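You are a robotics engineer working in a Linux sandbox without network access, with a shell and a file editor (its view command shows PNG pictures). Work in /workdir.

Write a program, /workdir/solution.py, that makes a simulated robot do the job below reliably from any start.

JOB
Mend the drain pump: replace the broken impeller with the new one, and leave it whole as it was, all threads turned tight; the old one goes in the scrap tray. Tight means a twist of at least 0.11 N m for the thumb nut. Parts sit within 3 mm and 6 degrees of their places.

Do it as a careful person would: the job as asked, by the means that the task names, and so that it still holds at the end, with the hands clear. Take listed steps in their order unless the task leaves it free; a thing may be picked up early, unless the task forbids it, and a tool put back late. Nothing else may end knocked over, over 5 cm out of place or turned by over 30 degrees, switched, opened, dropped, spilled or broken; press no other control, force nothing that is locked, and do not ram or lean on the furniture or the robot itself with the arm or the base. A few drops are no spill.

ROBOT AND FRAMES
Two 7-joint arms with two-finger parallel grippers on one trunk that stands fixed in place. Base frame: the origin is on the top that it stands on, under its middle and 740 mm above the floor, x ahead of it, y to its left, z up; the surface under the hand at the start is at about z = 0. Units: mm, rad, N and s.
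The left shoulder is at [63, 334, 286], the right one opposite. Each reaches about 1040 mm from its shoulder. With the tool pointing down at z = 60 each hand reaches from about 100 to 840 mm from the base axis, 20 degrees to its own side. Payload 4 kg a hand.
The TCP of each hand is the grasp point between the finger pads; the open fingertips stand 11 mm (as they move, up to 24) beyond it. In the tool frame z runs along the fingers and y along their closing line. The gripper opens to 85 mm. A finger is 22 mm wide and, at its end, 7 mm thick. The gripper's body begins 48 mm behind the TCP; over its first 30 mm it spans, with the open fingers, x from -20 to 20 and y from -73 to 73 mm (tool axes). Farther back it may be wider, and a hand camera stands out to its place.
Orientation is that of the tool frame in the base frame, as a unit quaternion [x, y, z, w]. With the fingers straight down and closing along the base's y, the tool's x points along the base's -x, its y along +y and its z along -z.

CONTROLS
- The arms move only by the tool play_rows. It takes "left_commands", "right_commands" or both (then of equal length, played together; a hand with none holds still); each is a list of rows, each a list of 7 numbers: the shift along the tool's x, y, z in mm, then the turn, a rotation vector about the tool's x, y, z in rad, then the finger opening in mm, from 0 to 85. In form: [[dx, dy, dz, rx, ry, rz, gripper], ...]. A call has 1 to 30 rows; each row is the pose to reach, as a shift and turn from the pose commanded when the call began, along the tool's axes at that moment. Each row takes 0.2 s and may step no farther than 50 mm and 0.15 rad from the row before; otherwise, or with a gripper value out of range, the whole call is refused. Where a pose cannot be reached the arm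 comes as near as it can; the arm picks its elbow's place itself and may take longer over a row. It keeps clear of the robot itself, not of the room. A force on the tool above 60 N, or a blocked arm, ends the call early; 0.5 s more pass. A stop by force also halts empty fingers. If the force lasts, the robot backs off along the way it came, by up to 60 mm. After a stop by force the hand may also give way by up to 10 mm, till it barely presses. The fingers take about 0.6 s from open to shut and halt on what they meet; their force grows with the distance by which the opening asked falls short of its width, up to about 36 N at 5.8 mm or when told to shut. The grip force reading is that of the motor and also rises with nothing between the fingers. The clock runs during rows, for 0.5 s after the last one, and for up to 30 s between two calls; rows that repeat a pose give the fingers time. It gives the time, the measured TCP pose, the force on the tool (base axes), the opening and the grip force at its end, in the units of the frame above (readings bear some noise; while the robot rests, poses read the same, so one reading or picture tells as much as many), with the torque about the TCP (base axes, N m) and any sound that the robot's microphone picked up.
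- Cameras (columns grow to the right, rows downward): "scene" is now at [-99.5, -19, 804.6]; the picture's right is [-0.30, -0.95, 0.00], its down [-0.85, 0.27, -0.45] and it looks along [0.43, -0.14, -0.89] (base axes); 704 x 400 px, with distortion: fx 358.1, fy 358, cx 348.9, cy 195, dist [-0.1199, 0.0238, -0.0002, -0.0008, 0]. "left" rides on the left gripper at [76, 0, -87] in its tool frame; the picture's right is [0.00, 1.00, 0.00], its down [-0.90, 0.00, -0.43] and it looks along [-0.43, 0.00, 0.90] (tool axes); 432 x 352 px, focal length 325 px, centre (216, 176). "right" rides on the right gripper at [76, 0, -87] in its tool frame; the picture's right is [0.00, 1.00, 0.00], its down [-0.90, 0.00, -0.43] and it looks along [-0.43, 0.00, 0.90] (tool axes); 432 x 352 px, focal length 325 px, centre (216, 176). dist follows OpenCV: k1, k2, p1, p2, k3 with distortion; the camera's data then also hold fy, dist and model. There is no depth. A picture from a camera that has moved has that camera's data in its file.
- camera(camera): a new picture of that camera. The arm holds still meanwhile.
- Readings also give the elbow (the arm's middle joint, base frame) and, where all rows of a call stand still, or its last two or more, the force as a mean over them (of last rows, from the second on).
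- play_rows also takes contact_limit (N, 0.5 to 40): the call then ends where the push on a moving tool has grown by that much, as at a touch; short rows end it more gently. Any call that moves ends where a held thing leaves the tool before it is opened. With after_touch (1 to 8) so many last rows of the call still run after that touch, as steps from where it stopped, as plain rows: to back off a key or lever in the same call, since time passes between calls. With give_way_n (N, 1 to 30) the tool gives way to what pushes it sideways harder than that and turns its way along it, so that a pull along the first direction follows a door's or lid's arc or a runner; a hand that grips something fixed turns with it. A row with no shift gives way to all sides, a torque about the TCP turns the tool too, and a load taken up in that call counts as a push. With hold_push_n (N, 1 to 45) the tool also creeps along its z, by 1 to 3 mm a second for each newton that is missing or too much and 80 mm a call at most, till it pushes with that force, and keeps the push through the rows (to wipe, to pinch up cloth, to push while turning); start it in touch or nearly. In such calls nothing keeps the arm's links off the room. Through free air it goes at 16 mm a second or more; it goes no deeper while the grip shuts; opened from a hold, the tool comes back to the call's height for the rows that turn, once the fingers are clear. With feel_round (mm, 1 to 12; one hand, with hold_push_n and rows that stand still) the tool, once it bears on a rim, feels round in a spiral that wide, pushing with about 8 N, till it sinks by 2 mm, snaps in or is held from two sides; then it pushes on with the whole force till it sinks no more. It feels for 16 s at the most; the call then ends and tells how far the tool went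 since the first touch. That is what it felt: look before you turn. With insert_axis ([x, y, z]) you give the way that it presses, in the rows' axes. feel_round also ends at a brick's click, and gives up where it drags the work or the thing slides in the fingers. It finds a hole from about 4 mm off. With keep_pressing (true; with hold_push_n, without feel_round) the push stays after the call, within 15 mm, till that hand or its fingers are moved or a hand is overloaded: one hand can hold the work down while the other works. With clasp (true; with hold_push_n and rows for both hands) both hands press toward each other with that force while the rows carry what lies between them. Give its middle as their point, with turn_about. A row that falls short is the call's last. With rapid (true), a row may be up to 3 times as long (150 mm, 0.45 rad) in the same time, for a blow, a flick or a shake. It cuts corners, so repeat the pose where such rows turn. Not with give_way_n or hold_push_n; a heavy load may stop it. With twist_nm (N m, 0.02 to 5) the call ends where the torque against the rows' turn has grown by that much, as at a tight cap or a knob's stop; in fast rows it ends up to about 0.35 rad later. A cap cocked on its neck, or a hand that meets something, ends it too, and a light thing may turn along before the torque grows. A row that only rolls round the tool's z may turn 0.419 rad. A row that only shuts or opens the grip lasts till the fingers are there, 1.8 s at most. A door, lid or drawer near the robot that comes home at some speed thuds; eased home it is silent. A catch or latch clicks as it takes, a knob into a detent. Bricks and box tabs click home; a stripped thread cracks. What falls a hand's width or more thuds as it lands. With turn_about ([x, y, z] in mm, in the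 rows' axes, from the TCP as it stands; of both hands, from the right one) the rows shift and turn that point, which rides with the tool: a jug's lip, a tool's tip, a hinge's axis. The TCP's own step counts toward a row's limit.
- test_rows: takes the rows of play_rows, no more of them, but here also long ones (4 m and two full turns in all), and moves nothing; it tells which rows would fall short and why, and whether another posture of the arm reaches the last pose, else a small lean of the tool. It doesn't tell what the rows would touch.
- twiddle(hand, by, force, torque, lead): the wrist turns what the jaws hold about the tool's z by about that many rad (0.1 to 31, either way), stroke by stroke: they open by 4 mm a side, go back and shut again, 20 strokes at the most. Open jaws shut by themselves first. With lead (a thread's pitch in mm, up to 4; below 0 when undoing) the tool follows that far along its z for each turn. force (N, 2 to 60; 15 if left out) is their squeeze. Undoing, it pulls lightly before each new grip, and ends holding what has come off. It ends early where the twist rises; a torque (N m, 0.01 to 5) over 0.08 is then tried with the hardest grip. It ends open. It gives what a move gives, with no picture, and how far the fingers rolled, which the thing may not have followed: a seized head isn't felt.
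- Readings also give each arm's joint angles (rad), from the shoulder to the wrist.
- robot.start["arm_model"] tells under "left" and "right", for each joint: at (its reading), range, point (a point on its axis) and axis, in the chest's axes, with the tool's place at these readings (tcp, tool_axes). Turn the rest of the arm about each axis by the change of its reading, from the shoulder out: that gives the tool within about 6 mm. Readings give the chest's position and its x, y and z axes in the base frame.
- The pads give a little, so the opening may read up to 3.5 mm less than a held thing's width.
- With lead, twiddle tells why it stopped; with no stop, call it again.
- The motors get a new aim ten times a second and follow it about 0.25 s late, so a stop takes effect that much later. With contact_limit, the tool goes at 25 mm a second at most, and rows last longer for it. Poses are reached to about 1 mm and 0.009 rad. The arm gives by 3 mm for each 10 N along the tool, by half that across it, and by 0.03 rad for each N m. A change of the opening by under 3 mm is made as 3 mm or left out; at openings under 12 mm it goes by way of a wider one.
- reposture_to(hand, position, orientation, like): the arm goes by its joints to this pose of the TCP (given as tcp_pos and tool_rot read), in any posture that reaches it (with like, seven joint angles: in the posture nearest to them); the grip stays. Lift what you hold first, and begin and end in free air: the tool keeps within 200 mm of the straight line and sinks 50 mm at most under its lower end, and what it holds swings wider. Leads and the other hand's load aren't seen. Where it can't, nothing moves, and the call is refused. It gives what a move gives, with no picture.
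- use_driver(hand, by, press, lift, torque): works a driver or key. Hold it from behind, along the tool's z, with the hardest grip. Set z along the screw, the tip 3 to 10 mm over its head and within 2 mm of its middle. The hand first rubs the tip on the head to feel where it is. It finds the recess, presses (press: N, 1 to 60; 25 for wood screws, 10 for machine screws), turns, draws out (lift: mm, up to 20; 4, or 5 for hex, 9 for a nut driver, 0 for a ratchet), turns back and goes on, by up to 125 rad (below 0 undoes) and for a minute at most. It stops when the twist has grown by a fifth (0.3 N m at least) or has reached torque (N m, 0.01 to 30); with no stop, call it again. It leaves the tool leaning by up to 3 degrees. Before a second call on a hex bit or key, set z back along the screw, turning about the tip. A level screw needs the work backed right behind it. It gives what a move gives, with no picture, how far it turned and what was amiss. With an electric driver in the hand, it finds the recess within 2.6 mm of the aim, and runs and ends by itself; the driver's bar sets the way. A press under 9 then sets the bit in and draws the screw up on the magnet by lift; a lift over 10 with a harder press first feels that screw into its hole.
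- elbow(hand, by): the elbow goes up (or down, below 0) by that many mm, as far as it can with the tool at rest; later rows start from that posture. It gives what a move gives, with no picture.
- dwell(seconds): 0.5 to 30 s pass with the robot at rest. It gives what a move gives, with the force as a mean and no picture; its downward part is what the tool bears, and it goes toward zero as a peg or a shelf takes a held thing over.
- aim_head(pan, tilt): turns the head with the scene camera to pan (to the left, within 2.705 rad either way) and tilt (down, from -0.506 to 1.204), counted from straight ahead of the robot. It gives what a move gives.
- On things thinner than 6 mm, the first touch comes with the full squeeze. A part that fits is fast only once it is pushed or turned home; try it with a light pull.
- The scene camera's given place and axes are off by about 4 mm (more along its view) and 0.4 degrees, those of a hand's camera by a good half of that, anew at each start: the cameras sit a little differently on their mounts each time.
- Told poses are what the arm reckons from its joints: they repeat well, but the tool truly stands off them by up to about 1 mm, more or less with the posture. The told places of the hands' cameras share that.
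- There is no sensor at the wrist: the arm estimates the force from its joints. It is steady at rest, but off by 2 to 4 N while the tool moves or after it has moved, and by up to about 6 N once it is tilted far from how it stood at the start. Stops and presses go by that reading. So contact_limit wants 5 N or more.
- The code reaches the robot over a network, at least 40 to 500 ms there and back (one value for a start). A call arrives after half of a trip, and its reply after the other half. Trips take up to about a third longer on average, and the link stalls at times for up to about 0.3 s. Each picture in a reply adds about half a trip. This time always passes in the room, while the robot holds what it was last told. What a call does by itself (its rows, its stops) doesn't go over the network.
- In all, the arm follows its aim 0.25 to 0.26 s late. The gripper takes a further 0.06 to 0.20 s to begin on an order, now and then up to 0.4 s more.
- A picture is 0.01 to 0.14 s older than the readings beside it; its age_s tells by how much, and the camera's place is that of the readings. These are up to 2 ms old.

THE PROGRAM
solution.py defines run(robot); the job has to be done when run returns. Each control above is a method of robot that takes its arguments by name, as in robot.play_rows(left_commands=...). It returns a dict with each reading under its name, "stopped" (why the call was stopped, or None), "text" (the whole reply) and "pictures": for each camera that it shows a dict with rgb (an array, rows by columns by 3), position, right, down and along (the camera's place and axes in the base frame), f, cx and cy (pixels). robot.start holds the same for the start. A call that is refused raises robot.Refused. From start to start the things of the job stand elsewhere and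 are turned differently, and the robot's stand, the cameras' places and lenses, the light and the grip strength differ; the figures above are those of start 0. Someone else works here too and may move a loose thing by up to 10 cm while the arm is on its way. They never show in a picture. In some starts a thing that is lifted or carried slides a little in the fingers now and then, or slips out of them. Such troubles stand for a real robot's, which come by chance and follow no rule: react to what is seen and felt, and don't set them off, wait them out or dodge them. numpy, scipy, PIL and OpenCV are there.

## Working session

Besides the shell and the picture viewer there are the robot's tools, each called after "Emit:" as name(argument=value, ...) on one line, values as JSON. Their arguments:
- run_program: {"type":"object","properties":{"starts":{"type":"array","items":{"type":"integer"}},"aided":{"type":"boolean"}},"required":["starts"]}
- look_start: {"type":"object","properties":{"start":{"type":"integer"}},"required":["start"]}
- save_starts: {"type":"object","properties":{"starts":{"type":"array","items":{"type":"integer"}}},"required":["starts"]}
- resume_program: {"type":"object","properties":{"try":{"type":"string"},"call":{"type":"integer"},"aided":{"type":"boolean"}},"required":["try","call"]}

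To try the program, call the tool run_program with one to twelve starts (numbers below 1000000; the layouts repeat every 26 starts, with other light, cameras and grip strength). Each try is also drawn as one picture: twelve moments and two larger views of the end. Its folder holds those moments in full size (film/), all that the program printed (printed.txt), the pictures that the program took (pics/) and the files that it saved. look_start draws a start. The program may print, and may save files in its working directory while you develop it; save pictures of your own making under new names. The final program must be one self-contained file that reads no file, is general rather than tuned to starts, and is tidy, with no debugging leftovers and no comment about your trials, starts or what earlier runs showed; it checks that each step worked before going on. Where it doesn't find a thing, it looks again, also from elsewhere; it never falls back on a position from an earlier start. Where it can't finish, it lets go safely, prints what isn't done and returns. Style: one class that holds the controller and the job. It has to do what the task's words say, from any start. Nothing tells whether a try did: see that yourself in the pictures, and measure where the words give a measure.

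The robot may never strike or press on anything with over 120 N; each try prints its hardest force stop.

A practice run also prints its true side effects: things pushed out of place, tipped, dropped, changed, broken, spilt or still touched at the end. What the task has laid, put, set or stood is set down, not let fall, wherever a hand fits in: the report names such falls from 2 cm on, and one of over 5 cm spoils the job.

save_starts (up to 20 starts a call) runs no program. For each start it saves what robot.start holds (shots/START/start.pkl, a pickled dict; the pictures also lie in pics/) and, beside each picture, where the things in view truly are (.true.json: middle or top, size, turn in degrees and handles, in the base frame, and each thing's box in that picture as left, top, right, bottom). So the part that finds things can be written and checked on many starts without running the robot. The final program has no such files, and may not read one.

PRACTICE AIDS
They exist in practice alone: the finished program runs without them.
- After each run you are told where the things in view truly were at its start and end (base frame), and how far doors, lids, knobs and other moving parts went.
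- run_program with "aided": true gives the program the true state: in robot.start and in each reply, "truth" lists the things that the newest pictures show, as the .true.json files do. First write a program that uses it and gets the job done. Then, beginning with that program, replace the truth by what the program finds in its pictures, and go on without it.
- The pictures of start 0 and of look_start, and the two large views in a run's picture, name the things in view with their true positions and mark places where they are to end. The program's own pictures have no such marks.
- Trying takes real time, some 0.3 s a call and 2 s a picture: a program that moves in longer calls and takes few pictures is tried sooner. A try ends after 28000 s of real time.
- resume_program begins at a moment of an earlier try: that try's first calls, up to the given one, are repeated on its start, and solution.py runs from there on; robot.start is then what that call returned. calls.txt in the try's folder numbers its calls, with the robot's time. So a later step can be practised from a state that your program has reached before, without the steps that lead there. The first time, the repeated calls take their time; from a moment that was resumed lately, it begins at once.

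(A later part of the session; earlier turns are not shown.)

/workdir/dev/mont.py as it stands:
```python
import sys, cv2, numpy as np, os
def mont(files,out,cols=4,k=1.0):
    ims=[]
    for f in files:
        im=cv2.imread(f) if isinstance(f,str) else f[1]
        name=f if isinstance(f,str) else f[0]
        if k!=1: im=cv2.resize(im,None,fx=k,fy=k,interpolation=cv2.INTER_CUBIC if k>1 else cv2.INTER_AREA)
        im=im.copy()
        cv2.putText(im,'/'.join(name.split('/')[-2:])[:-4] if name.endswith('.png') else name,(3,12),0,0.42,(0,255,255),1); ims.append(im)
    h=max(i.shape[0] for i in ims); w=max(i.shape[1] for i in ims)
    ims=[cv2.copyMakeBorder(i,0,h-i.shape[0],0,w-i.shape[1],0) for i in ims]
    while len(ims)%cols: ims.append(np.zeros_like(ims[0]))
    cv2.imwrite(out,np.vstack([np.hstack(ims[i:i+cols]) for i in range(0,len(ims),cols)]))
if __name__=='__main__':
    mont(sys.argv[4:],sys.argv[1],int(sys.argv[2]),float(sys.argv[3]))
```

```bash
cd /workdir; cat dev/src/e_find.py dev/src/f_handle.py
```

```text
    # ------------------------------------------------------------------ looking for things

    def survey(self):
        views = []
        for pan in sorted((-1.6, -0.55, 0.55, 1.6), reverse=bool(self.reading['head pan, tilt'][0] > 0)):
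            self.reading = self.robot.aim_head(pan=pan, tilt=1.2)
            views.append(self.look('scene'))
        return views

    def places_to_look(self, part):
        """Where a thing may be: at its last place, where the head sees its colour, or where the head sees nothing."""
        near = self.pump.pose if part.pose is None else part.pose
        if part.pose is not None:
            yield near
        views = self.survey()
        yield from self.hints(views, part)
        green = np.any([self.from_above(view, 'green', 0) for view in views], 0)
        size = 2 * (part.shape.core // CELL) - 1
        hidden = GRID[cv2.erode(np.uint8(self.table & ~green), np.ones((size, size))) > 0]
        while len(hidden):
            at = hidden[norm(hidden - near[:3, 3], axis=1).argmin()]
            hidden = hidden[norm(hidden - at, axis=1) > 100]
            yield upright(at)

    def find(self, part):
        """Searches the table for a thing with the hands' cameras."""
        if self.held:
            self.lay(self.held)
            if self.held:
                return
        for place in self.places_to_look(part):
            aims = (upright(place[:3, 3] * (1, 1, 0), YAWS[::2, None]) @ pitched(LEANS) @ DOWN).reshape(-1, 4, 4)
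            hands = [self.hand, OTHER[self.hand]]
            if self.go_over(drawn_back(aims, 200), 0, OPEN, hands=hands) is not None and self.recognise(self.look(), part):
                return
        raise RuntimeError(f'the {part.name} is not to be found')

    def observe(self, thing):
        """Looks at a thing under the hand; where it is not there, searches for it and gives None."""
        view = self.look()
        if self.held:
            self.check_hold(view)
        if self.recognise(view, thing):
            return view
        self.find(thing)
        return None

    def get_ready(self):
        """Finds the pump, raises the arms, maps the table and calibrates the working hand's camera."""
        views = [self.develop(self.robot.start['pictures']['scene'], 'scene')]
        self.map_table(views)
        if not self.recognise(views[0], self.pump):
            views += self.survey()
            self.map_table(views)
            if not any(self.recognise(view, self.pump) for view in views[1:]):
                raise RuntimeError('the pump is not to be found')
        self.main = 'left' if self.pump.pose[1, 3] < 0 else 'right'
        for hand in OTHER[self.main], self.main:
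            self.stow(hand)
        views += self.survey()
        self.map_table(views)
        self.map_walls()
        self.map_leaflet(views)
        for thing in self.tray, self.new:
            thing.pose = next(iter(self.hints(views, thing)), None)
        self.use(self.main)
        self.calibrate()

    def calibrate(self):
        """Finds how the camera really sits on the hand, from views of the pump with the wrist turned differently."""
        views, poses = [], []
        for twist, height in (180, 260), (60, 190), (300, 190), (180, 190), (120, 220), (240, 220):
            goals = upright(self.pump.pose[:3, 3] + height * UP, YAWS) @ DOWN
            costs = 30 * abs(self.polar(self.hand, goals)[:, 3] - np.radians(twist))
            view = self.go_over(goals, 0, OPEN, costs=costs) is not None and self.observe(self.pump)
            if view and self.hand == self.main:
                views, poses = zip(*[(seen, pose) for seen, pose in zip([*views, view], [*poses, self.pump.pose])
                                     if apart(pose, self.pump.pose) < 20])
            self.use(self.main)
            if len(views) == 4:
                views[0].doubt = np.array([2, 2, 4, 0.004, 0.004, 0.004])
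                self.pump.pose, self.lens[self.main] = self.fit(views, self.pump, self.pump.pose, STANDING, poses)
                return
        raise RuntimeError('the pump cannot be seen from enough sides')

    # ------------------------------------------------------------------ taking and placing

    @staticmethod
    def grasps(shape, leans):
        """Tool poses that hold a part, in its frame. A leaning hand turns about a point just above its fingertips."""
        pivots = np.multiply.outer(np.maximum(shape.tips, 0.7 + 11 * abs(np.sin(leans))) + 6 * np.cos(leans), UP)
        tools = upright(pivots, shape.grips[:, None]) @ pitched(leans) @ DOWN
        return drawn_back(tools, np.interp(shape.width, *FINGERTIP) - 6).reshape(-1, 4, 4)

    def reach_for(self, part, hands):
        """Puts the open fingers round a part; tells whether that worked."""
        on_pump = part.place == 'pump'
        holder = self.pump if on_pump else part
        grasps, costs = self.grasps(part.shape, LEANS[:1] if on_pump else LEANS), 0
        if not on_pump and part.shape.period == TURN:
            there = self.room(self.main, self.pump.pose @ part.seat @ grasps, part.shape.opening, self.pump)
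            costs = 20 * (there < 0) - there.clip(0, 20) / 2
        before = holder.pose
        goal = self.go_over(self.pose_of(part) @ grasps, STAND_OFF, part.shape.opening, holder, costs, hands)
        if goal is None:
            self.find(holder)
            return False
        if not self.observe(holder):
            return False
        goal = holder.pose @ inv(before) @ goal
        change = inv(self.tool()) @ goal
        if norm(change[:2, 3]) > 8 or norm(rotvec(change)) > 0.25:
            return False
        self.move(drawn_back(goal, 28), goal, step=8, contact_limit=8)
        if norm((inv(self.tool()) @ goal)[:3, 3]) > 0.8:
            self.move(goal, contact_limit=8)
        if norm((inv(self.tool()) @ goal)[:3, 3]) > 2.5:
            self.release(part.shape.opening, STAND_OFF)
            return False
        return True

    def take(self, part):
        """Grips the part between the fingers; tells whether it is held."""
        hold = inv(self.tool()) @ self.pose_of(part)
        if not self.squeeze(part):
            self.release(part.shape.opening, STAND_OFF)
            return False
        hold[1, 3] = 0
        self.held, part.place, part.hold, part.pose = part, 'hand', hold, None
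        return True

    def put(self, part, place):
        part.place, part.pose = place, None if place == 'pump' else self.standing(self.pose_of(part))
        self.release(part.shape.width + 8 if place == 'tray' else part.shape.opening, STAND_OFF)

    @staticmethod
    def standing(pose):
        return upright(pose[:3, 3] * (1, 1, 0), np.arctan2(pose[1, 0], pose[0, 0]))

    def pick(self, part):
        """Lifts a part from the table, by the hand that is to use it if that can reach it."""
        taker = part.taker or self.main
        if part.pose is None:
            self.find(part)
        if self.reach_for(part, [taker, OTHER[taker]]) and self.take(part):
            self.move(drawn_back(self.tool(), STAND_OFF))

    def lay(self, part):
        """Sets the held part down on bare table, where the hand that is to use it can take it straight."""
        taker, shape = part.taker or self.main, part.shape
        bare = self.bare.copy()
        for thing in self.things:
            if thing.place == 'table' and thing.pose is not None:
                bare &= norm(GRID - thing.pose[:3, 3], axis=2) > thing.shape.radius
        free = (CELL * cv2.distanceTransform(np.uint8(bare), cv2.DIST_L2, 5) - shape.radius)[::7, ::7]
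        spots, free = GRID[::7, ::7][free > 20], free[free > 20]
        ease = np.minimum(*(self.room(taker, self.hanging(taker, spots + 25 * UP) @ upright(yaw=roll), shape.opening)
                            for roll in (-0.8, 0.8)))
        away = norm(spots - self.tool()[:3, 3] * (1, 1, 0), axis=1)
        costs = 0.03 * away - 0.3 * free.clip(None, 45) - 0.4 * ease.clip(None, 40) + 100 * (ease < 5)
        for share in 0.25, 0.5, 0.75:
            between = spots + share * (self.tool()[:3, 3] * (1, 1, 0) - spots) + 200 * UP
            costs += 8 * (self.room(self.hand, self.hanging(self.hand, between), shape.opening) < 0)
        if taker != self.hand:
            costs += 100 * (self.room(self.hand, self.hanging(self.hand, spots + 25 * UP), shape.opening) < 0)
        best = np.argsort(costs)[:80]
        places = upright(spots[best, None], YAWS).reshape(-1, 4, 4)
        goal = self.go_over(places @ inv(part.hold), STAND_OFF, shape.opening, costs=np.repeat(costs[best], len(YAWS)))
        if goal is None:
            raise RuntimeError(f'there is no free place for the {part.name}')
        view = self.look()
        self.check_hold(view)
        pose = goal @ part.hold
        goal = raised(goal, shape.radius * np.sin(tilt_of(pose)) - pose[2, 3])
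        if self.looks_bare(view, pose, shape.radius + 10) and self.lower(goal, (5, 7)) < 5:
            self.put(part, 'table')
        else:
            self.bare &= norm(GRID - pose[:3, 3], axis=2) > shape.radius
            self.move(drawn_back(goal, STAND_OFF))

    def discard(self, part):
        """Sets the held part down in the scrap tray, or lays it out for the other hand if that is too far."""
        if self.tray.pose is None:
            self.find(self.tray)
            return
        before = self.tray.pose
        tilts = frame(np.multiply.outer(part.shape.radius * abs(np.sin(LEANS)), UP), np.outer(LEANS, part.hold[1, :3]))
        goals = (before @ upright(TRAY.floor * UP, YAWS[:, None]) @ tilts @ inv(part.hold)).reshape(-1, 4, 4)
        goal = self.go_over(goals, 2 * STAND_OFF, part.shape.width + 8)
        if goal is None:
            part.taker = OTHER[self.hand]
            self.lay(part)
        elif self.observe(self.tray) and apart(before, self.tray.pose) < 8:
            goal = self.tray.pose @ inv(before) @ goal
            if self.room(self.hand, goal[None], part.shape.width + 8)[0] > -1 and norm(rotvec(inv(self.tool()) @ goal)) < 0.3:
                self.move(drawn_back(goal, STAND_OFF))
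                if self.lower(goal, (5, 7)) < 8:
                    self.put(part, 'tray')
                else:
                    self.move(drawn_back(goal, STAND_OFF))

    def recover(self):
        """Finds out where a part that left the fingers has come to lie."""
        part, pose = self.held, self.pose_of(self.held)
        print(f'The {part.name} slipped from the fingers.')
        part.place, part.pose = 'table', self.standing(pose)
        self.release(part.shape.opening, STAND_OFF)
        if apart(pose, self.pump.pose @ part.seat) < 15:
            part.place, part.pose = 'pump', None
            if self.inspect(part) is not None:
                return
            part.place, part.pose = 'table', self.standing(pose)
        self.find(part)
```

```bash
cd /workdir; cat dev/src/g_pump.py dev/src/h_job.py
```

```text
    # ------------------------------------------------------------------ work on the pump

    def inspect(self, part):
        """Looks from above at a part in the pump; gives its height over its seat, or None if it is not there."""
        for _ in range(3):
            goals = upright((self.pump.pose @ part.seat)[:3, 3] * (1, 1, 0) + 180 * UP, YAWS) @ DOWN
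            near = self.hand == self.main and norm(self.tool()[:3, 3] - goals[0, :3, 3]) < 45
            if near or self.go_over(goals, 0, part.shape.opening, hands=[self.main]) is not None:
                view = self.observe(self.pump)
                if view:
                    return self.rise_of(view, part)
        raise RuntimeError(f'the {part.name} cannot be checked')

    def roll(self, start, end, opening, sink=0.0):
        """Rows that roll the tool from one angle to another and advance it evenly along its axis."""
        shares = np.linspace(0, 1, int(abs(end - start) / 0.41) + 2)[1:]
        return [[0, 0, share * sink, 0, 0, start + share * (end - start), opening] for share in shares]

    def spin(self, angle):
        """Turns the nut between the open fingers (clockwise above 0) stroke by stroke, following its thread."""
        way = np.sign(angle)
        back, forth = self.free_rolls()[::int(way)]
        if abs(forth - back) < 0.3:
            raise RuntimeError('there is no room to turn a thumb nut')
        stroke = angle / np.ceil(angle / (forth - back))
        for _ in range(round(angle / stroke)):
            end, sink = back + stroke, stroke * PITCH / TURN
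            if self.send(self.roll(0, back, NUT.opening - 3) + [[0, 0, 0, 0, 0, back, SHUT]]
                         + self.roll(back, end, SHUT, sink) + [[0, 0, sink, 0, 0, end, NUT.opening - 3]]):
                return
            back = -stroke
        self.send(self.roll(0, -stroke / 2, NUT.opening - 3))

    def wiggle(self, angle, sink, swings):
        """Twists the held impeller to and fro on its shaft while the hand sinks or rises."""
        for first in range(0, swings, 2):
            turns = angle * np.sin(np.linspace(0, TURN, 13)[1:])
            if self.send([[0, 0, sink * (k + 1) / 6 / swings, 0, 0, turn, SHUT] for k, turn in enumerate(turns)]):
                return

    def remove(self, part):
        """Takes a part off the pump."""
        if not self.reach_for(part, [self.main]):
            return
        if part.shape is NUT:
            self.spin(-TURN * (THREAD_START - part.seat[2, 3] + 1.3) / PITCH)
            self.recognise(self.look(), self.pump)
        seated, before = self.tool(), self.pump.pose
        if not self.take(part):
            return
        if part.shape is NUT:
            part.hold = inv(seated) @ upright((*seated[:2, 3], THREAD_START))
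        if part.shape is IMPELLER:
            self.wiggle(0.55, part.seat[2, 3] - SHAFT_TOP - 3, 12)
        clear = raised(seated, STUD_TOP + 8 - self.pose_of(part)[2, 3] + self.tool()[2, 3] - seated[2, 3])
        for push in (7, 9):
            if not self.move(clear, step=4, contact_limit=push):
                break
        if self.tool()[2, 3] > clear[2, 3] - 3 and self.recognise(self.look(), self.pump) and apart(before, self.pump.pose) < 6:
            self.move(raised(self.tool(), 22))
        else:
            self.lower(seated, (8,))
            self.put(part, 'pump')

    def install(self, part):
        """Sets the held part over its studs or shaft and lowers it home."""
        shape = part.shape
        if self.hand != self.main or tilt_of(part.hold) > 0.06:
            self.lay(part)
            return
        rest = THREAD_START if shape is NUT else part.seat[2, 3]
        yaws = np.arange(0, TURN - 0.01, shape.period) if shape.period else YAWS
        seats = upright((*part.seat[:2, 3], rest), yaws)
        goals = self.pump.pose @ seats @ inv(part.hold)
        costs = 0.05 * apart(goals @ CAMERA, self.pump.pose)
        goal = self.go_over(goals, 138 - rest, shape.opening, self.pump, costs)
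        if goal is None:
            self.lay(part)
            return
        seat = seats[abs(goals - goal).sum((1, 2)).argmin()]

        def over(height):
            return raised(self.pump.pose @ seat @ inv(part.hold), height - rest)

        if not self.observe(self.pump) or apart(over(138), self.tool()) > 10 or tilt_of(part.hold) > 0.06:
            return
        gap = np.inf
        for _ in range(4):
            self.move(over(shape.entry + 8), step=8, contact_limit=8)
            if not self.recognise(view := self.look(), self.pump) or apart(over(rest), self.tool()) > 6:
                break
            self.check_hold(view)
            self.move(over(shape.entry + 5), over(shape.entry + 2), step=3)
            gap = self.lower(over(rest), (6,))
            if gap < shape.entry - rest - 2.5:
                break
        if gap >= shape.entry - rest - 2.5:
            self.move(raised(self.tool(), 138 - self.pose_of(part)[2, 3]))
            return
        for push in (8, 10, 12):
            if gap > 1.2 and shape is not NUT:
                self.move(raised(self.tool(), 2))
                gap = self.lower(raised(self.tool(), rest - self.pose_of(part)[2, 3]), (push,))
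        if shape is IMPELLER:
            if gap > 1.2:
                self.wiggle(0.3, gap + 2, 2 * int(gap / 3 + 1))
            self.lower(raised(self.tool(), rest - self.pose_of(part)[2, 3]), (16,))
        if shape is NUT:
            self.held, part.place = None, 'pump'
            self.send([[0, 0, 0, 0, 0, 0, NUT.opening - 3]])
            self.spin(TURN * (THREAD_START - part.seat[2, 3] - 0.3) / PITCH)
        self.put(part, 'pump')

    def tighten(self, nut):
        """Turns a nut until the torque is reached; gives how far it went."""
        for _ in range(5):
            if self.reach_for(nut, [self.main]):
                break
        else:
            raise RuntimeError(f'the {nut.name} cannot be gripped')
        turned = 0
        while turned < 3 * TURN:
            back, forth = self.free_rolls()
            self.send(self.roll(0, max(back, min(forth - 2, 0)), NUT.opening - 3))
            self.reading = self.robot.twiddle(hand=self.hand, by=min(forth - back, 2), force=20, torque=TIGHT, lead=PITCH)
            self.grip = NUT.opening
            turned += abs(self.reading['fingers rolled'])
            if 'torque' in (self.reading['stopped'] or ''):
                self.release(NUT.opening, STAND_OFF)
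                return turned
            if self.reading['stopped']:
                break
        self.release(NUT.opening, STAND_OFF)
        return np.inf

    # ------------------------------------------------------------------ the job

    def transfer(self, part, destination):
        """Gets a part to the table, the tray or the pump, one checked step at a time."""
        deliver = dict(table=self.lay, tray=self.discard, pump=self.install)[destination]
        for _ in range(24):
            if part.place == destination:
                return
            try:
                dict(pump=self.remove, table=self.pick, hand=deliver)[part.place](part)
            except InterruptedError:
                self.recover()
        raise RuntimeError(f'the {part.name} did not get to the {destination}')

    def refit(self, part):
        """Puts a part into the pump, and again if it is not seen to sit on its seat."""
        for _ in range(4):
            self.transfer(part, 'pump')
            rise = self.inspect(part)
            if rise is None:
                part.place, part.pose = 'table', self.standing(self.pump.pose @ part.seat)
                self.find(part)
            elif rise < 2.5:
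                return
            elif part.shape is NUT and rise < 7.5:
                if self.reach_for(part, [self.main]):
                    self.spin(TURN * (rise - 1) / PITCH)
                    self.put(part, 'pump')
            else:
                self.transfer(part, 'table')
        raise RuntimeError(f'the {part.name} does not go onto its seat')

    def tighten_nuts(self):
        """Tightens the nuts in turn until all three, one after the other, were found tight."""
        tight = 0
        for nut in 4 * self.nuts[::-1]:
            turned = self.tighten(nut)
            tight = tight + 1 if turned < 0.8 else int(turned < np.inf)
            if tight == len(self.nuts):
                return
        raise RuntimeError('the thumb nuts do not get tight')

    def withdraw(self):
        """Sets down what is still held and lifts the hand clear."""
        if self.held:
            try:
                self.transfer(self.held, 'table')
            except RuntimeError:
                if self.held:
                    self.lower(raised(self.tool(), -self.pose_of(self.held)[2, 3]), (6,))
                    self.release(OPEN, STAND_OFF)
        if self.hand:
            self.move(raised(self.tool(), max(0, 220 - self.tool()[2, 3])), contact_limit=15)

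    def run(self):
        steps = [('surveying the table', self.get_ready)]
        steps += [(f'taking off the {part.name}', self.transfer, part, 'table')
                  for part in (*self.nuts, self.cover, self.chamber)]
        steps += [('putting the broken impeller in the scrap tray', self.transfer, self.old, 'tray')]
        steps += [(f'fitting the {part.name}', self.refit, part)
                  for part in (self.new, self.chamber, self.cover, *self.nuts[::-1])]
        steps += [('tightening the thumb nuts', self.tighten_nuts)]
        for done, (_, action, *arguments) in enumerate(steps):
            try:
                action(*arguments)
            except (RuntimeError, self.robot.Refused) as trouble:
                print(f'Stopped: {trouble}. Not done:', '; '.join(step[0] for step in steps[done:]) + '.')
                break
        else:
            print('The pump is mended.')
        self.withdraw()


def run(robot):
    PumpRepair(robot).run()
```

```bash
cd /workdir; cat dev/mock.py; cat dev/mk.sh dev/lg.sh; cat dev/t5.py dev/t4.py; ls runs | tail -30
```

```text
"""offline stand-in for the robot: kinematics, crude contact, flat rendering"""
from tv import *
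import lay, lib, traceback
class Refused(Exception): pass
COL=dict(pump=(70,68,72),tray=(190,50,45),old=(150,100,45),new=(225,222,210),chamber=(140,135,140),cover=(215,205,185),nut=(40,80,160))
class Mock:
    Refused=Refused
    def __init__(m,s,seed=0,mover=None,slip=None):
        m.rng=np.random.default_rng(seed+s); st=pickle.load(open(f'/workdir/shots/{s}/start.pkl','rb')); T=lay.truth(s)
        m.w=PumpRepair(Record(start=st)); w=m.w; m.st=st
        g=lambda n:tpose(T[n][0])
        w.pump.pose=g('pump chamber'); w.pump.pose[2,3]=0; w.new.pose=g('new impeller'); w.tray.pose=g('scrap tray'); w.tray.pose[2,3]=0; w.new.pose[2,3]=0
        L=g('leaflet') if 'leaflet' in T else upright((-190,204*np.sign(w.pump.pose[1,3]),0),np.pi)
        m.leaf=L@frame((-96,0,0)); m.leaf[2,3]=0
        c,h,r=block(0,305,1,(0,210)); m.true_fix=[(m.leaf@pitched(LEAFLET.slope)@c,h,r)]
        for at in (1540,0),(0,1700):
            c,h,r=block(0,1500,0,(1000,1000),at); m.true_fix.append((w.pump.pose@c,h,r))
        w.fixtures=m.true_fix
        m.T={h:frame(st[h+'_tcp_pos'],Rotation.from_quat(st[h+'_tool_rot']).as_rotvec()) for h in SIDE}
        m.q={h:np.array(st[h+'_joint angles']) for h in SIDE}; m.g={h:85. for h in SIDE}; m.head=st['head pan, tilt']; m.t=0; m.held={h:None for h in SIDE}
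        for p in w.things:
            if p.place=='pump': p.pose=w.pump.pose@p.seat; p.place='table'; p.on=True
            else: p.on=False
            p.thread=6.5 if p.shape is NUT else 0
        m.lens={h:frame(m.rng.normal(0,[1,1,2.5]),m.rng.normal(0,.003,3)) for h in SIDE}
        m.mover=mover; m.slip=slip; m.minroom=99; m.where=None; m.calls=0; m.pics=0; m.notes=[]; m.grasps=0; m.lean=0
        m.start=dict(m.read(),pictures=dict(scene=m.render('scene')))
    def note(m,*a): m.notes.append('%.0f '%m.t+' '.join(map(str,a)))
    def read(m,stopped=None):
        m.calls+=1; r=dict(time=m.t,stopped=stopped,text='',pictures={}); r['head pan, tilt']=list(m.head)
        for h in SIDE:
            r[h+'_tcp_pos']=list(m.T[h][:3,3]); r[h+'_tool_rot']=list(Rotation.from_matrix(m.T[h][:3,:3]).as_quat()); r[h+'_joint angles']=list(m.q[h]); r[h+'_gripper_width']=m.g[h]
        return r
    def render(m,cam):
        w=m.w
        if cam=='scene':
            told=upright((-100,-19,805),m.head[0])@pitched(np.pi/2+m.head[1])@upright(yaw=-np.pi/2); C=told@frame(m.rng.normal(0,2,3),m.rng.normal(0,.004,3)); f,W,H=358,704,400
        else: told=m.T[cam]@CAMERA; C=told@m.lens[cam]; f,W,H=325,432,352
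        k=2; im=np.zeros((H*k,W*k,3),np.uint8); im[:]=(150,105,60); ctr=np.array([W/2,H/2])
        def px(P):
            l=(P-C[:3,3])@C[:3,:3]
            if (l[:,2]<20).any():
                a,b=l[l[:,2]>=20],l[l[:,2]<20]
                if not len(a): return None
                t=(a[:,None,2]-20)/(a[:,None,2]-b[None,:,2]); l=np.r_[a,(a[:,None]+t[...,None]*(b[None]-a[:,None])).reshape(-1,3)]
            return ((f*l[:,:2]/l[:,2:]+ctr)*k-.5).clip(-30000,30000)
        def fill(P,c):
            u=px(P)
            if u is not None: cv2.fillConvexPoly(im,cv2.convexHull(np.round(u*16).astype(np.int32)),tuple(float(x) for x in np.clip(c,0,255)),cv2.LINE_8,4)
        fill(carry(w.pump.pose,np.array([(x,y,0.) for x in(-160,540) for y in(-700,700)])),(160,175,120))
        items=[(5,carry(m.leaf,bar(0,193,420,0,2)),(215,205,185),0),(100,carry(m.leaf@pitched(LEAFLET.slope),bar(0,1,420,0,305)),(235,230,215),0)]
        for p in w.things:
            key='nut' if p.shape is NUT else [n for n in COL if n!='nut' and getattr(w,n) is p][0]; c=np.array(COL[key],float)
            for i,sd in enumerate(p.shape.solids):
                P=carry(p.pose,sd); cc=np.array((200,200,205.)) if key=='pump' and i==0 else np.array((170,160,150.)) if key=='pump' and i>1 else c
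                items.append((P[:,2].max(),P,cc*(.8-.07*(i%3)),0))
                if key!='tray': items.append((P[:,2].max()+.01,P[sd[:,2]>sd[:,2].max()-.01],cc*(1-.1*(i%2)),0))
            for i,rg in enumerate(sorted(p.shape.rings,key=lambda r:-np.ptp(r[:,0]))):
                P=carry(p.pose,rg); small=np.ptp(rg[:,0])<25 and len(rg)>8 and abs(np.ptp(rg[:,0])-13.8)>1
                items.append((P[:,2].max()+.02+.001*i,P,c*(.45 if small else 1.1),0))
        for h in SIDE: items.append((300,drum(47,0,340,SHOULDER[h][:2]),(225,222,220),0))
        items.append((150,drum(50,0,150),(70,72,95),0))
        if cam in SIDE: items+=[(900,carry(m.T[cam],s*(0.9,1,1)+(0,np.sign(s[0,1])*1.5,-1.5)),(35,33,30),0) for s in w.fingers(m.g[cam])]
        for z,P,c,_ in sorted(items,key=lambda i:i[0]): fill(P,c)
        im=cv2.resize(im,(W,H),interpolation=cv2.INTER_AREA); m.pics+=1; m.lastim=im
        return dict(rgb=im,position=told[:3,3],right=told[:3,0],down=told[:3,1],along=told[:3,2],f=f,cx=W/2,cy=H/2)
    def camera(m,camera): m.t+=.5; return dict(pictures={camera:m.render(camera)},text='')
    def aim_head(m,pan,tilt): m.head=[pan,tilt]; m.t+=2; return m.read()
    def check(m,h,T):
        w=m.w; w.held=None; th=w.things; w.things=[]; w.fixtures=m.true_fix; r=w.room(h,T[None],m.g[h])[0]
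        pts=carry(T,w.balls(m.g[h])[:,:3]); sz=w.balls(m.g[h])[:,3]; best=99
        for c,half,rad in m.true_fix:
            b=abs((pts-c[:3,3])@c[:3,:3])-half; best=min(best,(norm(b.clip(0),axis=1)-rad-sz).min())
        w.things=th
        if best<m.minroom: m.minroom=best; m.where=(h,T[:3,3].round(),round(m.t))
    def reach(m,h,T):
        d=norm(drawn_back(T,WRIST)[:3,3]-SHOULDER[h])
        w=m.w; w.held=None; b=w.balls(m.g[h]); pts=carry(T,b[:,:3]); col=min((norm(pts[:,:2]-s[:2],axis=1)-b[:,3]+1000*(pts[:,2]>380)).min() for s in SHOULDER.values())
        return 243<d<734 and col>58
    def reposture_to(m,hand,position,orientation,like):
        m.T[hand]=frame(position,Rotation.from_quat(orientation).as_rotvec()); m.q[hand]=np.array(like); m.t+=2; m.check(hand,m.T[hand]); return m.read()
    def test_rows(m,**kw):
        (k,rows),=kw.items(); h=k.split('_')[0]; assert len(rows)<=30; m.t+=.3
        bad=[i+1 for i,r in enumerate(rows) if not m.reach(h,m.T[h]@frame(r[:3],r[3:6]))]
        return dict(text=f'would fall short: row {bad[0]}' if bad else 'every row is in reach')
    def support(m,p):
        w=m.w; P=p.pose; low=p.shape.radius*np.sin(tilt_of(P))
        if apart(P,w.pump.pose)<75:
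            seats=[n.seat for n in w.nuts] if p.shape is NUT else [p.seat]; S=w.pump.pose@min(seats,key=lambda s:apart(P,w.pump.pose@s))
            e=apart(P,S)+(50*abs((yaw_of(P)-yaw_of(S)+np.pi)%TURN-np.pi) if p.shape.period==TURN else 0)
            if e<1.5 or P[2,3]<p.shape.entry-1: return (102-min(p.thread,6) if p.shape is NUT else S[2,3]),S
            return p.shape.entry,None
        return (4 if apart(P,w.tray.pose)<30 else 0)+low,None
    def play_rows(m,contact_limit=None,**kw):
        (k,rows),=kw.items(); h=k.split('_')[0]; w=m.w
        if not 1<=len(rows)<=30: raise Refused('rows')
        prev=np.zeros(6)
        for r in rows:
            d=np.array(r[:6])-prev; prev=np.array(r[:6])
            if norm(d[:3])>50 or norm(d[3:])>(.419 if norm(d[3:5])<1e-6 else .15) or not 0<=r[6]<=85: raise Refused(f'step {d}')
        T0=m.T[h]; noise=frame(m.rng.normal(0,.3,3)*(norm(rows[-1][:2])>1e-9)); stopped=None; prev=np.zeros(6)
        for r in rows:
            T=noise@T0@frame(r[:3],r[3:6]); roll=r[5]-prev[5]; m.t+=max(.2,abs(roll)/1.15,norm(np.array(r[:3])-prev[:3])/25 if contact_limit else 0); prev=np.array(r[:6])
            if not m.reach(h,T): m.note('out of reach',h,T[:3,3]); continue
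            m.T[h]=T; m.check(h,T); p=m.held[h]
            if p is not None:
                if p.shape is NUT and p.on and abs(roll)>.01 and norm(r[:2])<1e-9:
                    p.thread=float(np.clip(p.thread+roll/TURN,0,6.5)); p.pose[2,3]=102-min(p.thread,6); p.hold=inv(T)@p.pose
                elif p.shape is NUT and p.thread>0 and (T@p.hold)[2,3]>p.pose[2,3]+2: stopped='force'; m.note('pulled threaded nut',p.thread); break
                else:
                    p.pose=T@p.hold; z,S=m.support(p); p.on=S is not None and p.pose[2,3]<p.shape.entry
                    if p.pose[2,3]<z-.01:
                        m.T[h]=raised(T,z-p.pose[2,3]); p.pose=m.T[h]@p.hold; p.on=S is not None
                        if contact_limit: stopped='the force on the tool changed by as much as was asked'; break
                    if m.slip is not None and m.slip==m.grasps and apart(p.pose,w.pump.pose)>130 and p.pose[2,3]>40:
                        m.slip=None; m.note('SLIP',p.name); p.pose=w.standing(p.pose); m.held[h]=None; m.g[h]=0; stopped='the held thing left the tool'; break
            if r[6]>m.g[h]+1 and p is not None:
                m.held[h]=None; z,S=m.support(p)
                if p.pose[2,3]-z>3: m.note('fall',p.name,p.pose[2,3]-z)
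                p.pose=upright((*(p.pose if S is None else S)[:2,3],z-p.shape.radius*np.sin(tilt_of(p.pose))*(S is None)),yaw_of(S if S is not None and p.shape.period==TURN else p.pose))
            if m.held[h] is None:
                if abs(r[6]-m.g[h])>3: m.t+=.6
                was=m.g[h]; m.g[h]=r[6]
                if r[6]<was-1:
                    for p in w.things[2:]:
                        hold=inv(T)@p.pose; gp=hold@frame(p.shape.tips*UP+6*UP); tip=np.interp(p.shape.width,*FINGERTIP)-6
                        if r[6]<p.shape.width<was+1 and abs(gp[0,3])<8 and abs(gp[1,3])<(was-p.shape.width)/2+.5 and abs(gp[2,3]-tip)<9:
                            if not(p.shape is NUT and p.on): hold[1,3]=0; m.grasps+=1; m.lean=max(m.lean,np.degrees(tilt_of(T)))
                            p.hold=hold; m.held[h]=p; m.g[h]=p.shape.width; break
            if m.mover is not None and m.held[h] is None:
                p=w.things[m.mover]
                if not p.on and apart(p.pose,T)<30 and T[2,3]<75 and m.g[h]>p.shape.width+3 and r[2]>0:
                    for _ in range(200):
                        a=m.rng.uniform(0,TURN); N=frame((90*np.cos(a),90*np.sin(a),0))@p.pose; l=(inv(w.pump.pose)@N)[:2,3]; lf=(inv(m.leaf)@N)[:2,3]; R=p.shape.radius
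                        if all(apart(N,o.pose)>R+o.shape.radius+8 for o in w.things if o is not p) and l[0]>-150+R and min(norm(N[:2,3]-s[:2]) for s in [*SHOULDER.values(),np.zeros(3)])>R+75 and not(-R<lf[0]<193+R and abs(lf[1])<210+R):
                            p.pose=N; m.note('MOVED',p.name,N[:2,3]); break
                    m.mover=None
        m.t+=.8
        try: m.q[h]=lib.ik(h,m.T[h][:3,3],m.T[h][:3,:3])
        except Exception: pass
        if not np.isfinite(m.q[h]).all(): m.q[h]=np.nan_to_num(m.q[h])
        return m.read(stopped)
    def twiddle(m,hand,by,force,torque,lead):
        p=min(m.w.nuts,key=lambda n:apart(n.pose,m.T[hand])); d=min(by,(6.5-p.thread)*TURN+.1); p.thread=min(6.5,p.thread+d/TURN); p.pose[2,3]=102-min(6,p.thread); m.T[hand]=m.T[hand]@upright(yaw=d); m.g[hand]=31; m.t+=8
        m.q[hand]=lib.ik(hand,m.T[hand][:3,3],m.T[hand][:3,:3])
        return dict(m.read('the twist at the wrist rose to the torque asked for' if d<by else None),**{'fingers rolled':d})
def one(s,**kw):
    m=Mock(s,**kw); j=PumpRepair(m); t=time.time(); log=[]
    for name in 'use find lay pick remove install discard spin tighten recover calibrate'.split():
        def wrap(f,name=name):
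            def g(*a):
                if name!='use' or a[0]!=j.hand: log.append('%s%s'%(name,''.join(':'+(x.name.split()[-1][:4] if hasattr(x,'name') else str(x)[:5]) for x in a)))
                return f(*a)
            return g
        setattr(j,name,wrap(getattr(j,name)))
    fr=j.free_rolls; arcs=[]
    def g():
        r=fr(); arcs.append(int(np.degrees(r[1]-r[0]))); return r
    j.free_rolls=g
    try: j.run()
    except Exception: traceback.print_exc()
    w=m.w; ok=all(p.on for p in w.things[3:]) and apart(w.old.pose,w.tray.pose)<15 and all(n.thread>6.4 for n in w.nuts)
    print(s,'OK' if ok else 'FAIL','sim %.0f real %.0f calls %d pics %d minroom %.0f lean %.0f'%(m.t,time.time()-t,m.calls,m.pics,m.minroom,m.lean),m.where if m.minroom<25 else '','arcs',arcs[:3],m.notes[:8],'\n   ',' '.join(l for l in log if not l.startswith(('spin','tighten')))[:900],flush=True)
    if not ok: cv2.imwrite(f'/workdir/dev/mock{s}.png',m.lastim[...,::-1])
    return m,j
if __name__=='__main__':
    for a in sys.argv[1:]:
        v=[int(x) if x else None for x in a.split(',')]+[None,None]
        one(v[0],mover=v[1],slip=v[2])
#!/bin/bash
export OMP_NUM_THREADS=1 OPENBLAS_NUM_THREADS=1; cd /workdir/dev
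echo "$@" | tr ' ' '\n' | timeout 570 xargs -P2 -n2 python mock.py 2>&1 | grep -v "is mended" | sed -E 's/calibrate remove:1 lay:1 remove:2 lay:2 remove:3 lay:3 remove:cove lay:cove remove:cham lay:cham remove:impe/../; s/pick:cham install:cham pick:cove install:cove pick:3 install:3 pick:2 install:2 pick:1 install:1/../; s/Not done.*//; s/:impe//g' | cut -c1-400
#!/bin/bash
sed -E 's/ \[\]$//; s/\[(41.0, 41.0, 21.0|150.0, 122.0, 109.0|21.0, 21.0, 16.0|110.0, 120.0, 28.0|110.0, 90.0, 36.0)\] //; s/ real [0-9]+//; s/\.0([],])/\1/g; s/stopped in row [0-9]+ \(right hand\): //; s/; the commanded pose now.*//' "$1" | cut -c1-330
from t4 import *
import mock
tv_=PumpRepair.travel
def travel(j,goal,beyond=None):
    r=tv_(j,goal,beyond)
    if not r and N[0]<6:
        N[0]+=1; print('travel failed',j.hand,j.polar(j.hand,j.tool()),j.polar(j.hand,goal),goal[:3,3],why(j,j.hand,j.tool(),30),why(j,j.hand,goal,30))
    return r
PumpRepair.travel=travel
go=PumpRepair.go_over
def go_over(j,goals,so,op,ignore=None,costs=0,hands=None):
    r=go(j,goals,so,op,ignore,costs,hands)
    if r is None and N[1]<2:
        N[1]+=1
        for h in hands or [j.hand]:
            room=np.minimum(j.room(h,goals,op,ignore),j.room(h,drawn_back(goals,so),op,ignore)); k=room.argmax(); print('go_over failed',h,len(goals),room.max(),goals[k,:3,3],j.polar(h,goals[k]),why(j,h,goals[k],op,ignore),np.min(costs))
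    return r
PumpRepair.go_over=go_over
for a in sys.argv[1:]:
    N=[0,0]; v=[int(x) if x else None for x in a.split(',')]+[None,None]; one(v[0],mover=v[1],slip=v[2])
from mock import *
def why(j,hand,T,opening,ignore=None):
    ob=j.obstacles(hand,ignore); out=[]
    j.obstacles=lambda h,i: []; out.append(int(j.room(hand,T[None],opening)[0]))
    for o in ob:
        j.obstacles=lambda h,i: [o]; r=j.room(hand,T[None],opening)[0]
        if r<min(25,out[0]): out.append((o[0][:3,3].round().astype(int).tolist(),int(r)))
    del j.obstacles; return out
if __name__=='__main__':
    m,j=one(1)
    print(j.tool().round(2)); print([f[0][:3,3].round() for f in j.fixtures])
    for y in YAWS[::3]: print(why(j,j.hand,upright(j.pump.pose[:3,3]+190*UP,y)@DOWN,85))
    print(why(j,j.hand,j.tool(),85))
    m,j=one(13); im=(j.bare*128+j.table*64).astype(np.uint8)[::-1,::-1]; print(j.tool().round(2),why(j,j.hand,j.tool(),30))
    cv2.imwrite('m0.png',np.hstack([cv2.cvtColor(im,cv2.COLOR_GRAY2BGR)[90:442],m.lastim[...,::-1]]))
007_start1
007_start10
007_start11
007_start12
007_start13
007_start17
007_start2
007_start20
007_start3
007_start7
007_start8
008_start0
008_start8
009_start111
009_start137
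009_start33
009_start59
009_start7
009_start85
010_start33
010_start59
010_start7
010_start85
011_start7
012_start7
013_start7
014_start7
015_start7
016_start7
017_start7
```

```bash
cd /workdir; cat dev/tv.py; cat dev/lay.py; python dev/lay.py | head -40; cat solution.py | head -80
```

```text
import sys,time,pickle,json,glob,numpy as np,cv2
sys.path.insert(0,'/workdir/dev')
from mont import mont
np.set_printoptions(suppress=True,precision=2,linewidth=200)
import os
src=''.join(open(f).read() for f in sorted(glob.glob('/workdir/dev/src/[a-h]_*.py')))
exec(compile(src,'sol','exec'))
def tpose(o):
    a=np.radians(o['yaw']+90); c=np.array((o.get('centre') or o['top'])[:2])
    if o['name']=='inlet cover': c=c-14.4*np.array([np.cos(a),np.sin(a)])
    return upright((*c,o['foot_top_z'][0] if 'foot_top_z' in o else 0),a)
def tr(T,name): return [tpose(o) for o in T if o['name']==name and ('centre' in o or 'top' in o)]
def err(P,Q,period=2*np.pi): 
    period=period or 1e-9
    return np.r_[P[:3,3]-Q[:3,3],np.degrees((yaw_of(P)-yaw_of(Q)+period/2)%period-period/2)]
def draw(j,v,parts,k=2):
    im=cv2.resize(v.image[...,::-1].clip(0,255).astype(np.uint8),None,fx=k,fy=k,interpolation=cv2.INTER_CUBIC)
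    for p,T in parts:
        pts,n,t,w=j.edge_marks(v,p,T,2)
        if not len(pts): continue
        uv=j.project(v,carry(T,pts)); o=t-(uv*n).sum(1)
        for q,a,b in zip(uv,o,w): cv2.circle(im,tuple(np.round(((q+.5)*k-.5)*16).astype(int)),int(7*k),(0,255,0) if abs(a)<.7 and b>.25 else (0,0,255),-1,cv2.LINE_AA,4)
    return im
import json,numpy as np,glob,pickle
def truth(s):
    T={}
    for c in ('scene','left','right'):
        for o in json.load(open(f'/workdir/shots/{s}/pics/000_{c}.true.json'))['things']:
            if ('centre' in o or 'top' in o):
                o.setdefault('centre',o.get('top'))
                if all(o['centre']!=q['centre'] for q in T.setdefault(o['name'],[])): T[o['name']].append(o)
    return T
if __name__=='__main__':
  for s in range(26):
    T=truth(s); g=lambda n:(np.array(T[n][0]['centre'][:2]),T[n][0]['yaw']) if T.get(n) else (np.array([np.nan]*2),np.nan)
    p,a=g('pump chamber'); a=a+90
    W=np.array([60,330.]) if p[1]<-1 else np.array([60,-330.]); H=W*[1,-1]
    d=lambda x:'(%4.0f,%4.0f) W%3.0f H%3.0f'%(*x,np.linalg.norm(x-W),np.linalg.norm(x-H))
    print('%2d'%s,'pump',d(p),'a%5.0f'%a,'| imp',d(g('new impeller')[0]),'| tray',d(g('scrap tray')[0]),'%4.0f'%g('scrap tray')[1],'| leaf',g('leaflet')[0],g('leaflet')[1])
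 0 pump ( 160,-200) W539 H164 a    0 | imp ( 271, -99) W478 H313 | tray ( 183,  92) W268 H440  -98 | leaf [ 461. -259.] -94.0
 1 pump ( 184, 241) W584 H153 a  -45 | imp (  52, 138) W468 H192 | tray ( 303, 440) W807 H267 -161 | leaf [376. 100.] -144.0
 2 pump ( 184,-241) W584 H153 a   45 | imp ( 336,-411) W791 H288 | tray (  68,-115) W445 H215  -79 | leaf [398. -12.] -44.0
 3 pump ( 160,-100) W441 H251 a    0 | imp (   6,-242) W575 H103 | tray (   5, 134) W204 H467  -67 | leaf [ 415. -221.] -102.0
 4 pump ( 184, 241) W584 H153 a  -45 | imp (  81,  70) W401 H261 | tray ( 342, 353) W739 H283 -139 | leaf [327.  82.] -137.0
 5 pump ( 184,-241) W584 H153 a   45 | imp ( 343,-366) W751 H285 | tray (   6,-154) W487 H184  -11 | leaf [380. -75.] -31.0
 6 pump ( 184,-241) W584 H153 a   45 | imp ( 237,-364) W716 H180 | tray (  58,-126) W456 H204  138 | leaf [433. -79.] -47.0
 7 pump ( 160,   0) W345 H345 a    0 | imp (  22, 151) W482 H183 | tray ( 124, 174) W508 H169  -84 | leaf [502.  67.] -90.0
 8 pump ( 160, 200) W539 H164 a    0 | imp ( 144,  55) W394 H288 | tray ( 206, 479) W822 H209 -112 | leaf [464. 173.] -73.0
 9 pump ( 160,-200) W539 H164 a    0 | imp ( 163,-325) W663 H103 | tray ( 181,  13) W339 H364  -63 | leaf [ 363. -311.] -89.0
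10 pump ( 184, 241) W584 H153 a  -45 | imp (  -4, 156) W490 H185 | tray ( 199, 509) W850 H227 -136 | leaf [439.  32.] -143.0
11 pump ( 113, 170) W503 H169 a  -45 | imp (  -1, 209) W542 H136 | tray ( 298, 389) W757 H245 -107 | leaf [369.  75.] -147.0
12 pump ( 160,-200) W539 H164 a    0 | imp (  -1,-495) W827 H176 | tray ( 133,  17) W321 H355 -126 | leaf [ 352. -227.] -85.0
13 pump (  90,-150) W481 H182 a  180 | imp ( 104, 168) W168 H500 | tray ( 239,-333) W687 H179  122 | leaf [nan nan] nan
14 pump ( 184, 241) W584 H153 a  -45 | imp (  90,  85) W416 H247 | tray ( 270, 520) W876 H283 -166 | leaf [443.  89.] -143.0
15 pump ( 160,-100) W441 H251 a    0 | imp ( 195,-296) W640 H139 | tray (  20, 153) W181 H485 -126 | leaf [ 350. -215.] -86.0
16 pump ( 160,-100) W441 H251 a    0 | imp (  42,-148) W478 H183 | tray ( 105, 185) W152 H517  -69 | leaf [ 381. -217.] -80.0
17 pump ( 184, 241) W584 H153 a  -45 | imp (  92, 148) W479 H185 | tray ( 175, 451) W789 H167 -116 | leaf [428. 171.] -146.0
18 pump ( 184, 241) W584 H153 a  -45 | imp (  33, 238) W569 H 96 | tray ( 240, 509) W858 H254 -100 | leaf [456. 148.] -123.0
19 pump ( 184,-241) W584 H153 a   45 | imp ( 337,-527) W901 H340 | tray (  59,-122) W452 H208  -65 | leaf [300.  56.] -33.0
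20 pump (  90, 150) W481 H182 a  180 | imp ( 243, 328) W683 H183 | tray ( 172,-115) W242 H459  120 | leaf [nan nan] nan
21 pump ( 184, 241) W584 H153 a  -45 | imp ( 210,  92) W448 H281 | tray ( 341, 450) W829 H306 -151 | leaf [430.  72.] -137.0
22 pump ( 184, 241) W584 H153 a  -45 | imp (  48, 145) W475 H185 | tray ( 313, 385) W758 H259 -135 | leaf [459. 123.] -136.0
23 pump ( 184,-241) W584 H153 a   45 | imp ( 333,-306) W692 H274 | tray (  37,-143) W474 H188   -9 | leaf [275.  37.] -33.0
24 pump ( 184, 241) W584 H153 a  -45 | imp (  97, 150) W481 H184 | tray ( 348, 440) W822 H308 -134 | leaf [412.  79.] -130.0
25 pump ( 184, 241) W584 H153 a  -45 | imp (  -1, 109) W443 H229 | tray ( 273, 374) W736 H217 -113 | leaf [322.  70.] -144.0
import numpy as np, cv2, pickle, time
from scipy.spatial.transform import Rotation as Rot
np.set_printoptions(suppress=True,precision=2,linewidth=200)
def down(yaw):
    c,s=np.cos(yaw),np.sin(yaw)
    return np.array([[-c,-s,0],[-s,c,0],[0,0,-1.]])
D=lambda d: down(np.radians(d))
def tr(rep,*names):
    for o in rep.get('truth') or []:
        if o['name'] in names: print('   T',o['name'],o.get('centre'),o.get('size'),o['yaw'],o.get('tilt'),o.get('foot_top_z'))
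class B:
    def __init__(s, robot):
        s.r=robot; s.last=robot.start; s.t0=time.time()
        s.cmd={h:s.meas(h) for h in('left','right')}
        s.grip={h:min(85,s.last[h+'_gripper_width']) if s.last[h+'_gripper_force']<10 else 0 for h in('left','right')}
    def meas(s,h):
        return np.array(s.last[h+'_tcp_pos'],float), Rot.from_quat(s.last[h+'_tool_rot']).as_matrix()
    def take(s,rep):
        s.last=rep
        return rep
    def show(s,h,tag=''):
        r=s.last
        p,R=s.meas(h)
        print(tag,'t',r['time'],'real %.0f'%(time.time()-s.t0),'p',p,'d',p-s.cmd[h][0],'yaw %.1f'%np.degrees(np.arctan2(-R[1,0],-R[0,0])),'F',r[h+'_force'],'M',r[h+'_moment'],'w',r[h+'_gripper_width'],r[h+'_gripper_force'],'q7',r[h+'_joint angles'][6],r['stopped'] or '', [l for l in r['text'].split('\n') if not l.startswith(('left_','right_','time','chest','head','stopped')) and 'joints allow' not in l])
    def play(s,h,poses,**kw):
        while poses:
            part,poses=poses[:30],poses[30:]
            a,A=s.cmd[h]
            rows=[]; prev=np.zeros(3)
            for q,Q,g in part:
                rv=Rot.from_matrix(A.T@Q).as_rotvec()
                n=np.linalg.norm(rv)
                if n>1e-6:
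                    rv=min((rv*(1+k*2*np.pi/n) for k in(-2,-1,0,1,2)),key=lambda v:np.linalg.norm(v-prev))
                prev=rv
                rows.append(list(map(float,[*(A.T@(q-a)),*rv,g])))
            s.take(s.r.play_rows(**{h+'_commands':rows},**kw))
            s.grip[h]=part[-1][2]
            s.cmd[h]=part[-1][:2]
            if s.last['stopped'] or 'hold_push_n' in kw or 'give_way_n' in kw:
                s.cmd[h]=s.meas(h); break
        return s.last
    def move(s,h,p=None,R=None,g=None,step=40,astep=0.14,hold=0,**kw):
        p0,R0=s.cmd[h]
        p=p0 if p is None else np.array(p,float); R=R0 if R is None else R
        g=s.grip[h] if g is None else g
        rv=Rot.from_matrix(R0.T@R).as_rotvec()
        n=int(max(1,np.ceil(np.linalg.norm(p-p0)/step),np.ceil(np.linalg.norm(rv)/astep)))
        return s.play(h,[(p0+(p-p0)*k/n,R0@Rot.from_rotvec(rv*k/n).as_matrix(),g) for k in range(1,n+1)]+[(p,R,g)]*hold,**kw)
    def z(s,h,z,**kw):
        return s.move(h,[*s.cmd[h][0][:2],z],**kw)
    def roll(s,h,by,dz=0,g=None,astep=0.41,**kw):
        p0,R0=s.cmd[h]; g=s.grip[h] if g is None else g
        n=int(np.ceil(abs(by)/astep))
        return s.play(h,[(p0+[0,0,dz*k/n],R0@Rot.from_rotvec([0,0,by*k/n]).as_matrix(),g) for k in range(1,n+1)],**kw)
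    def pic(s,cam,name):
        rep=s.r.camera(camera=cam)
        p=rep['pictures'][cam]
        pickle.dump(dict(p,truth=rep.get('truth'),read={k:v for k,v in rep.items() if k not in('pictures','truth')}),open(f'{name}.pkl','wb'))
        cv2.imwrite(f'{name}.png',p['rgb'][...,::-1])
        return rep
    def look(s,h,target,R,dist):
        along=R@np.array([-0.43,0,0.903]); cam=np.array(target)-along*dist
        s.move(h,cam-R@np.array([76,0,-87.]),R)
def get(rep,name,near=None):
    c=[o for o in rep['truth'] if o['name']==name and 'centre' in o]
    if near is not None: c.sort(key=lambda o:np.linalg.norm(np.array(o['centre'][:2])-near))
    return c[0]
def fk(m,q,chest):
    R=np.eye(3); t=np.zeros(3); pts=[]; axs=[]
    for i in range(7):
        p=np.array(m['point'][i]); a=np.array(m['axis'][i]); a=a/np.linalg.norm(a)
        pts.append(R@p+t+chest); axs.append(R@a)
        Q=Rot.from_rotvec(a*(q[i]-m['at'][i])).as_matrix()
        t=R@(p-Q@p)+t; R=R@Q
    return np.array(pts),np.array(axs),R@np.array(m['tcp'])+t+chest,R@np.array(m['tool_axes']).T
def joints(b,h,q,n=1):
    m=b.r.start['arm_model'][h]; q0=np.array(b.last[h+'_joint angles'])
    for k in range(1,n+1):
        qq=q0+(np.array(q)-q0)*k/n
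```

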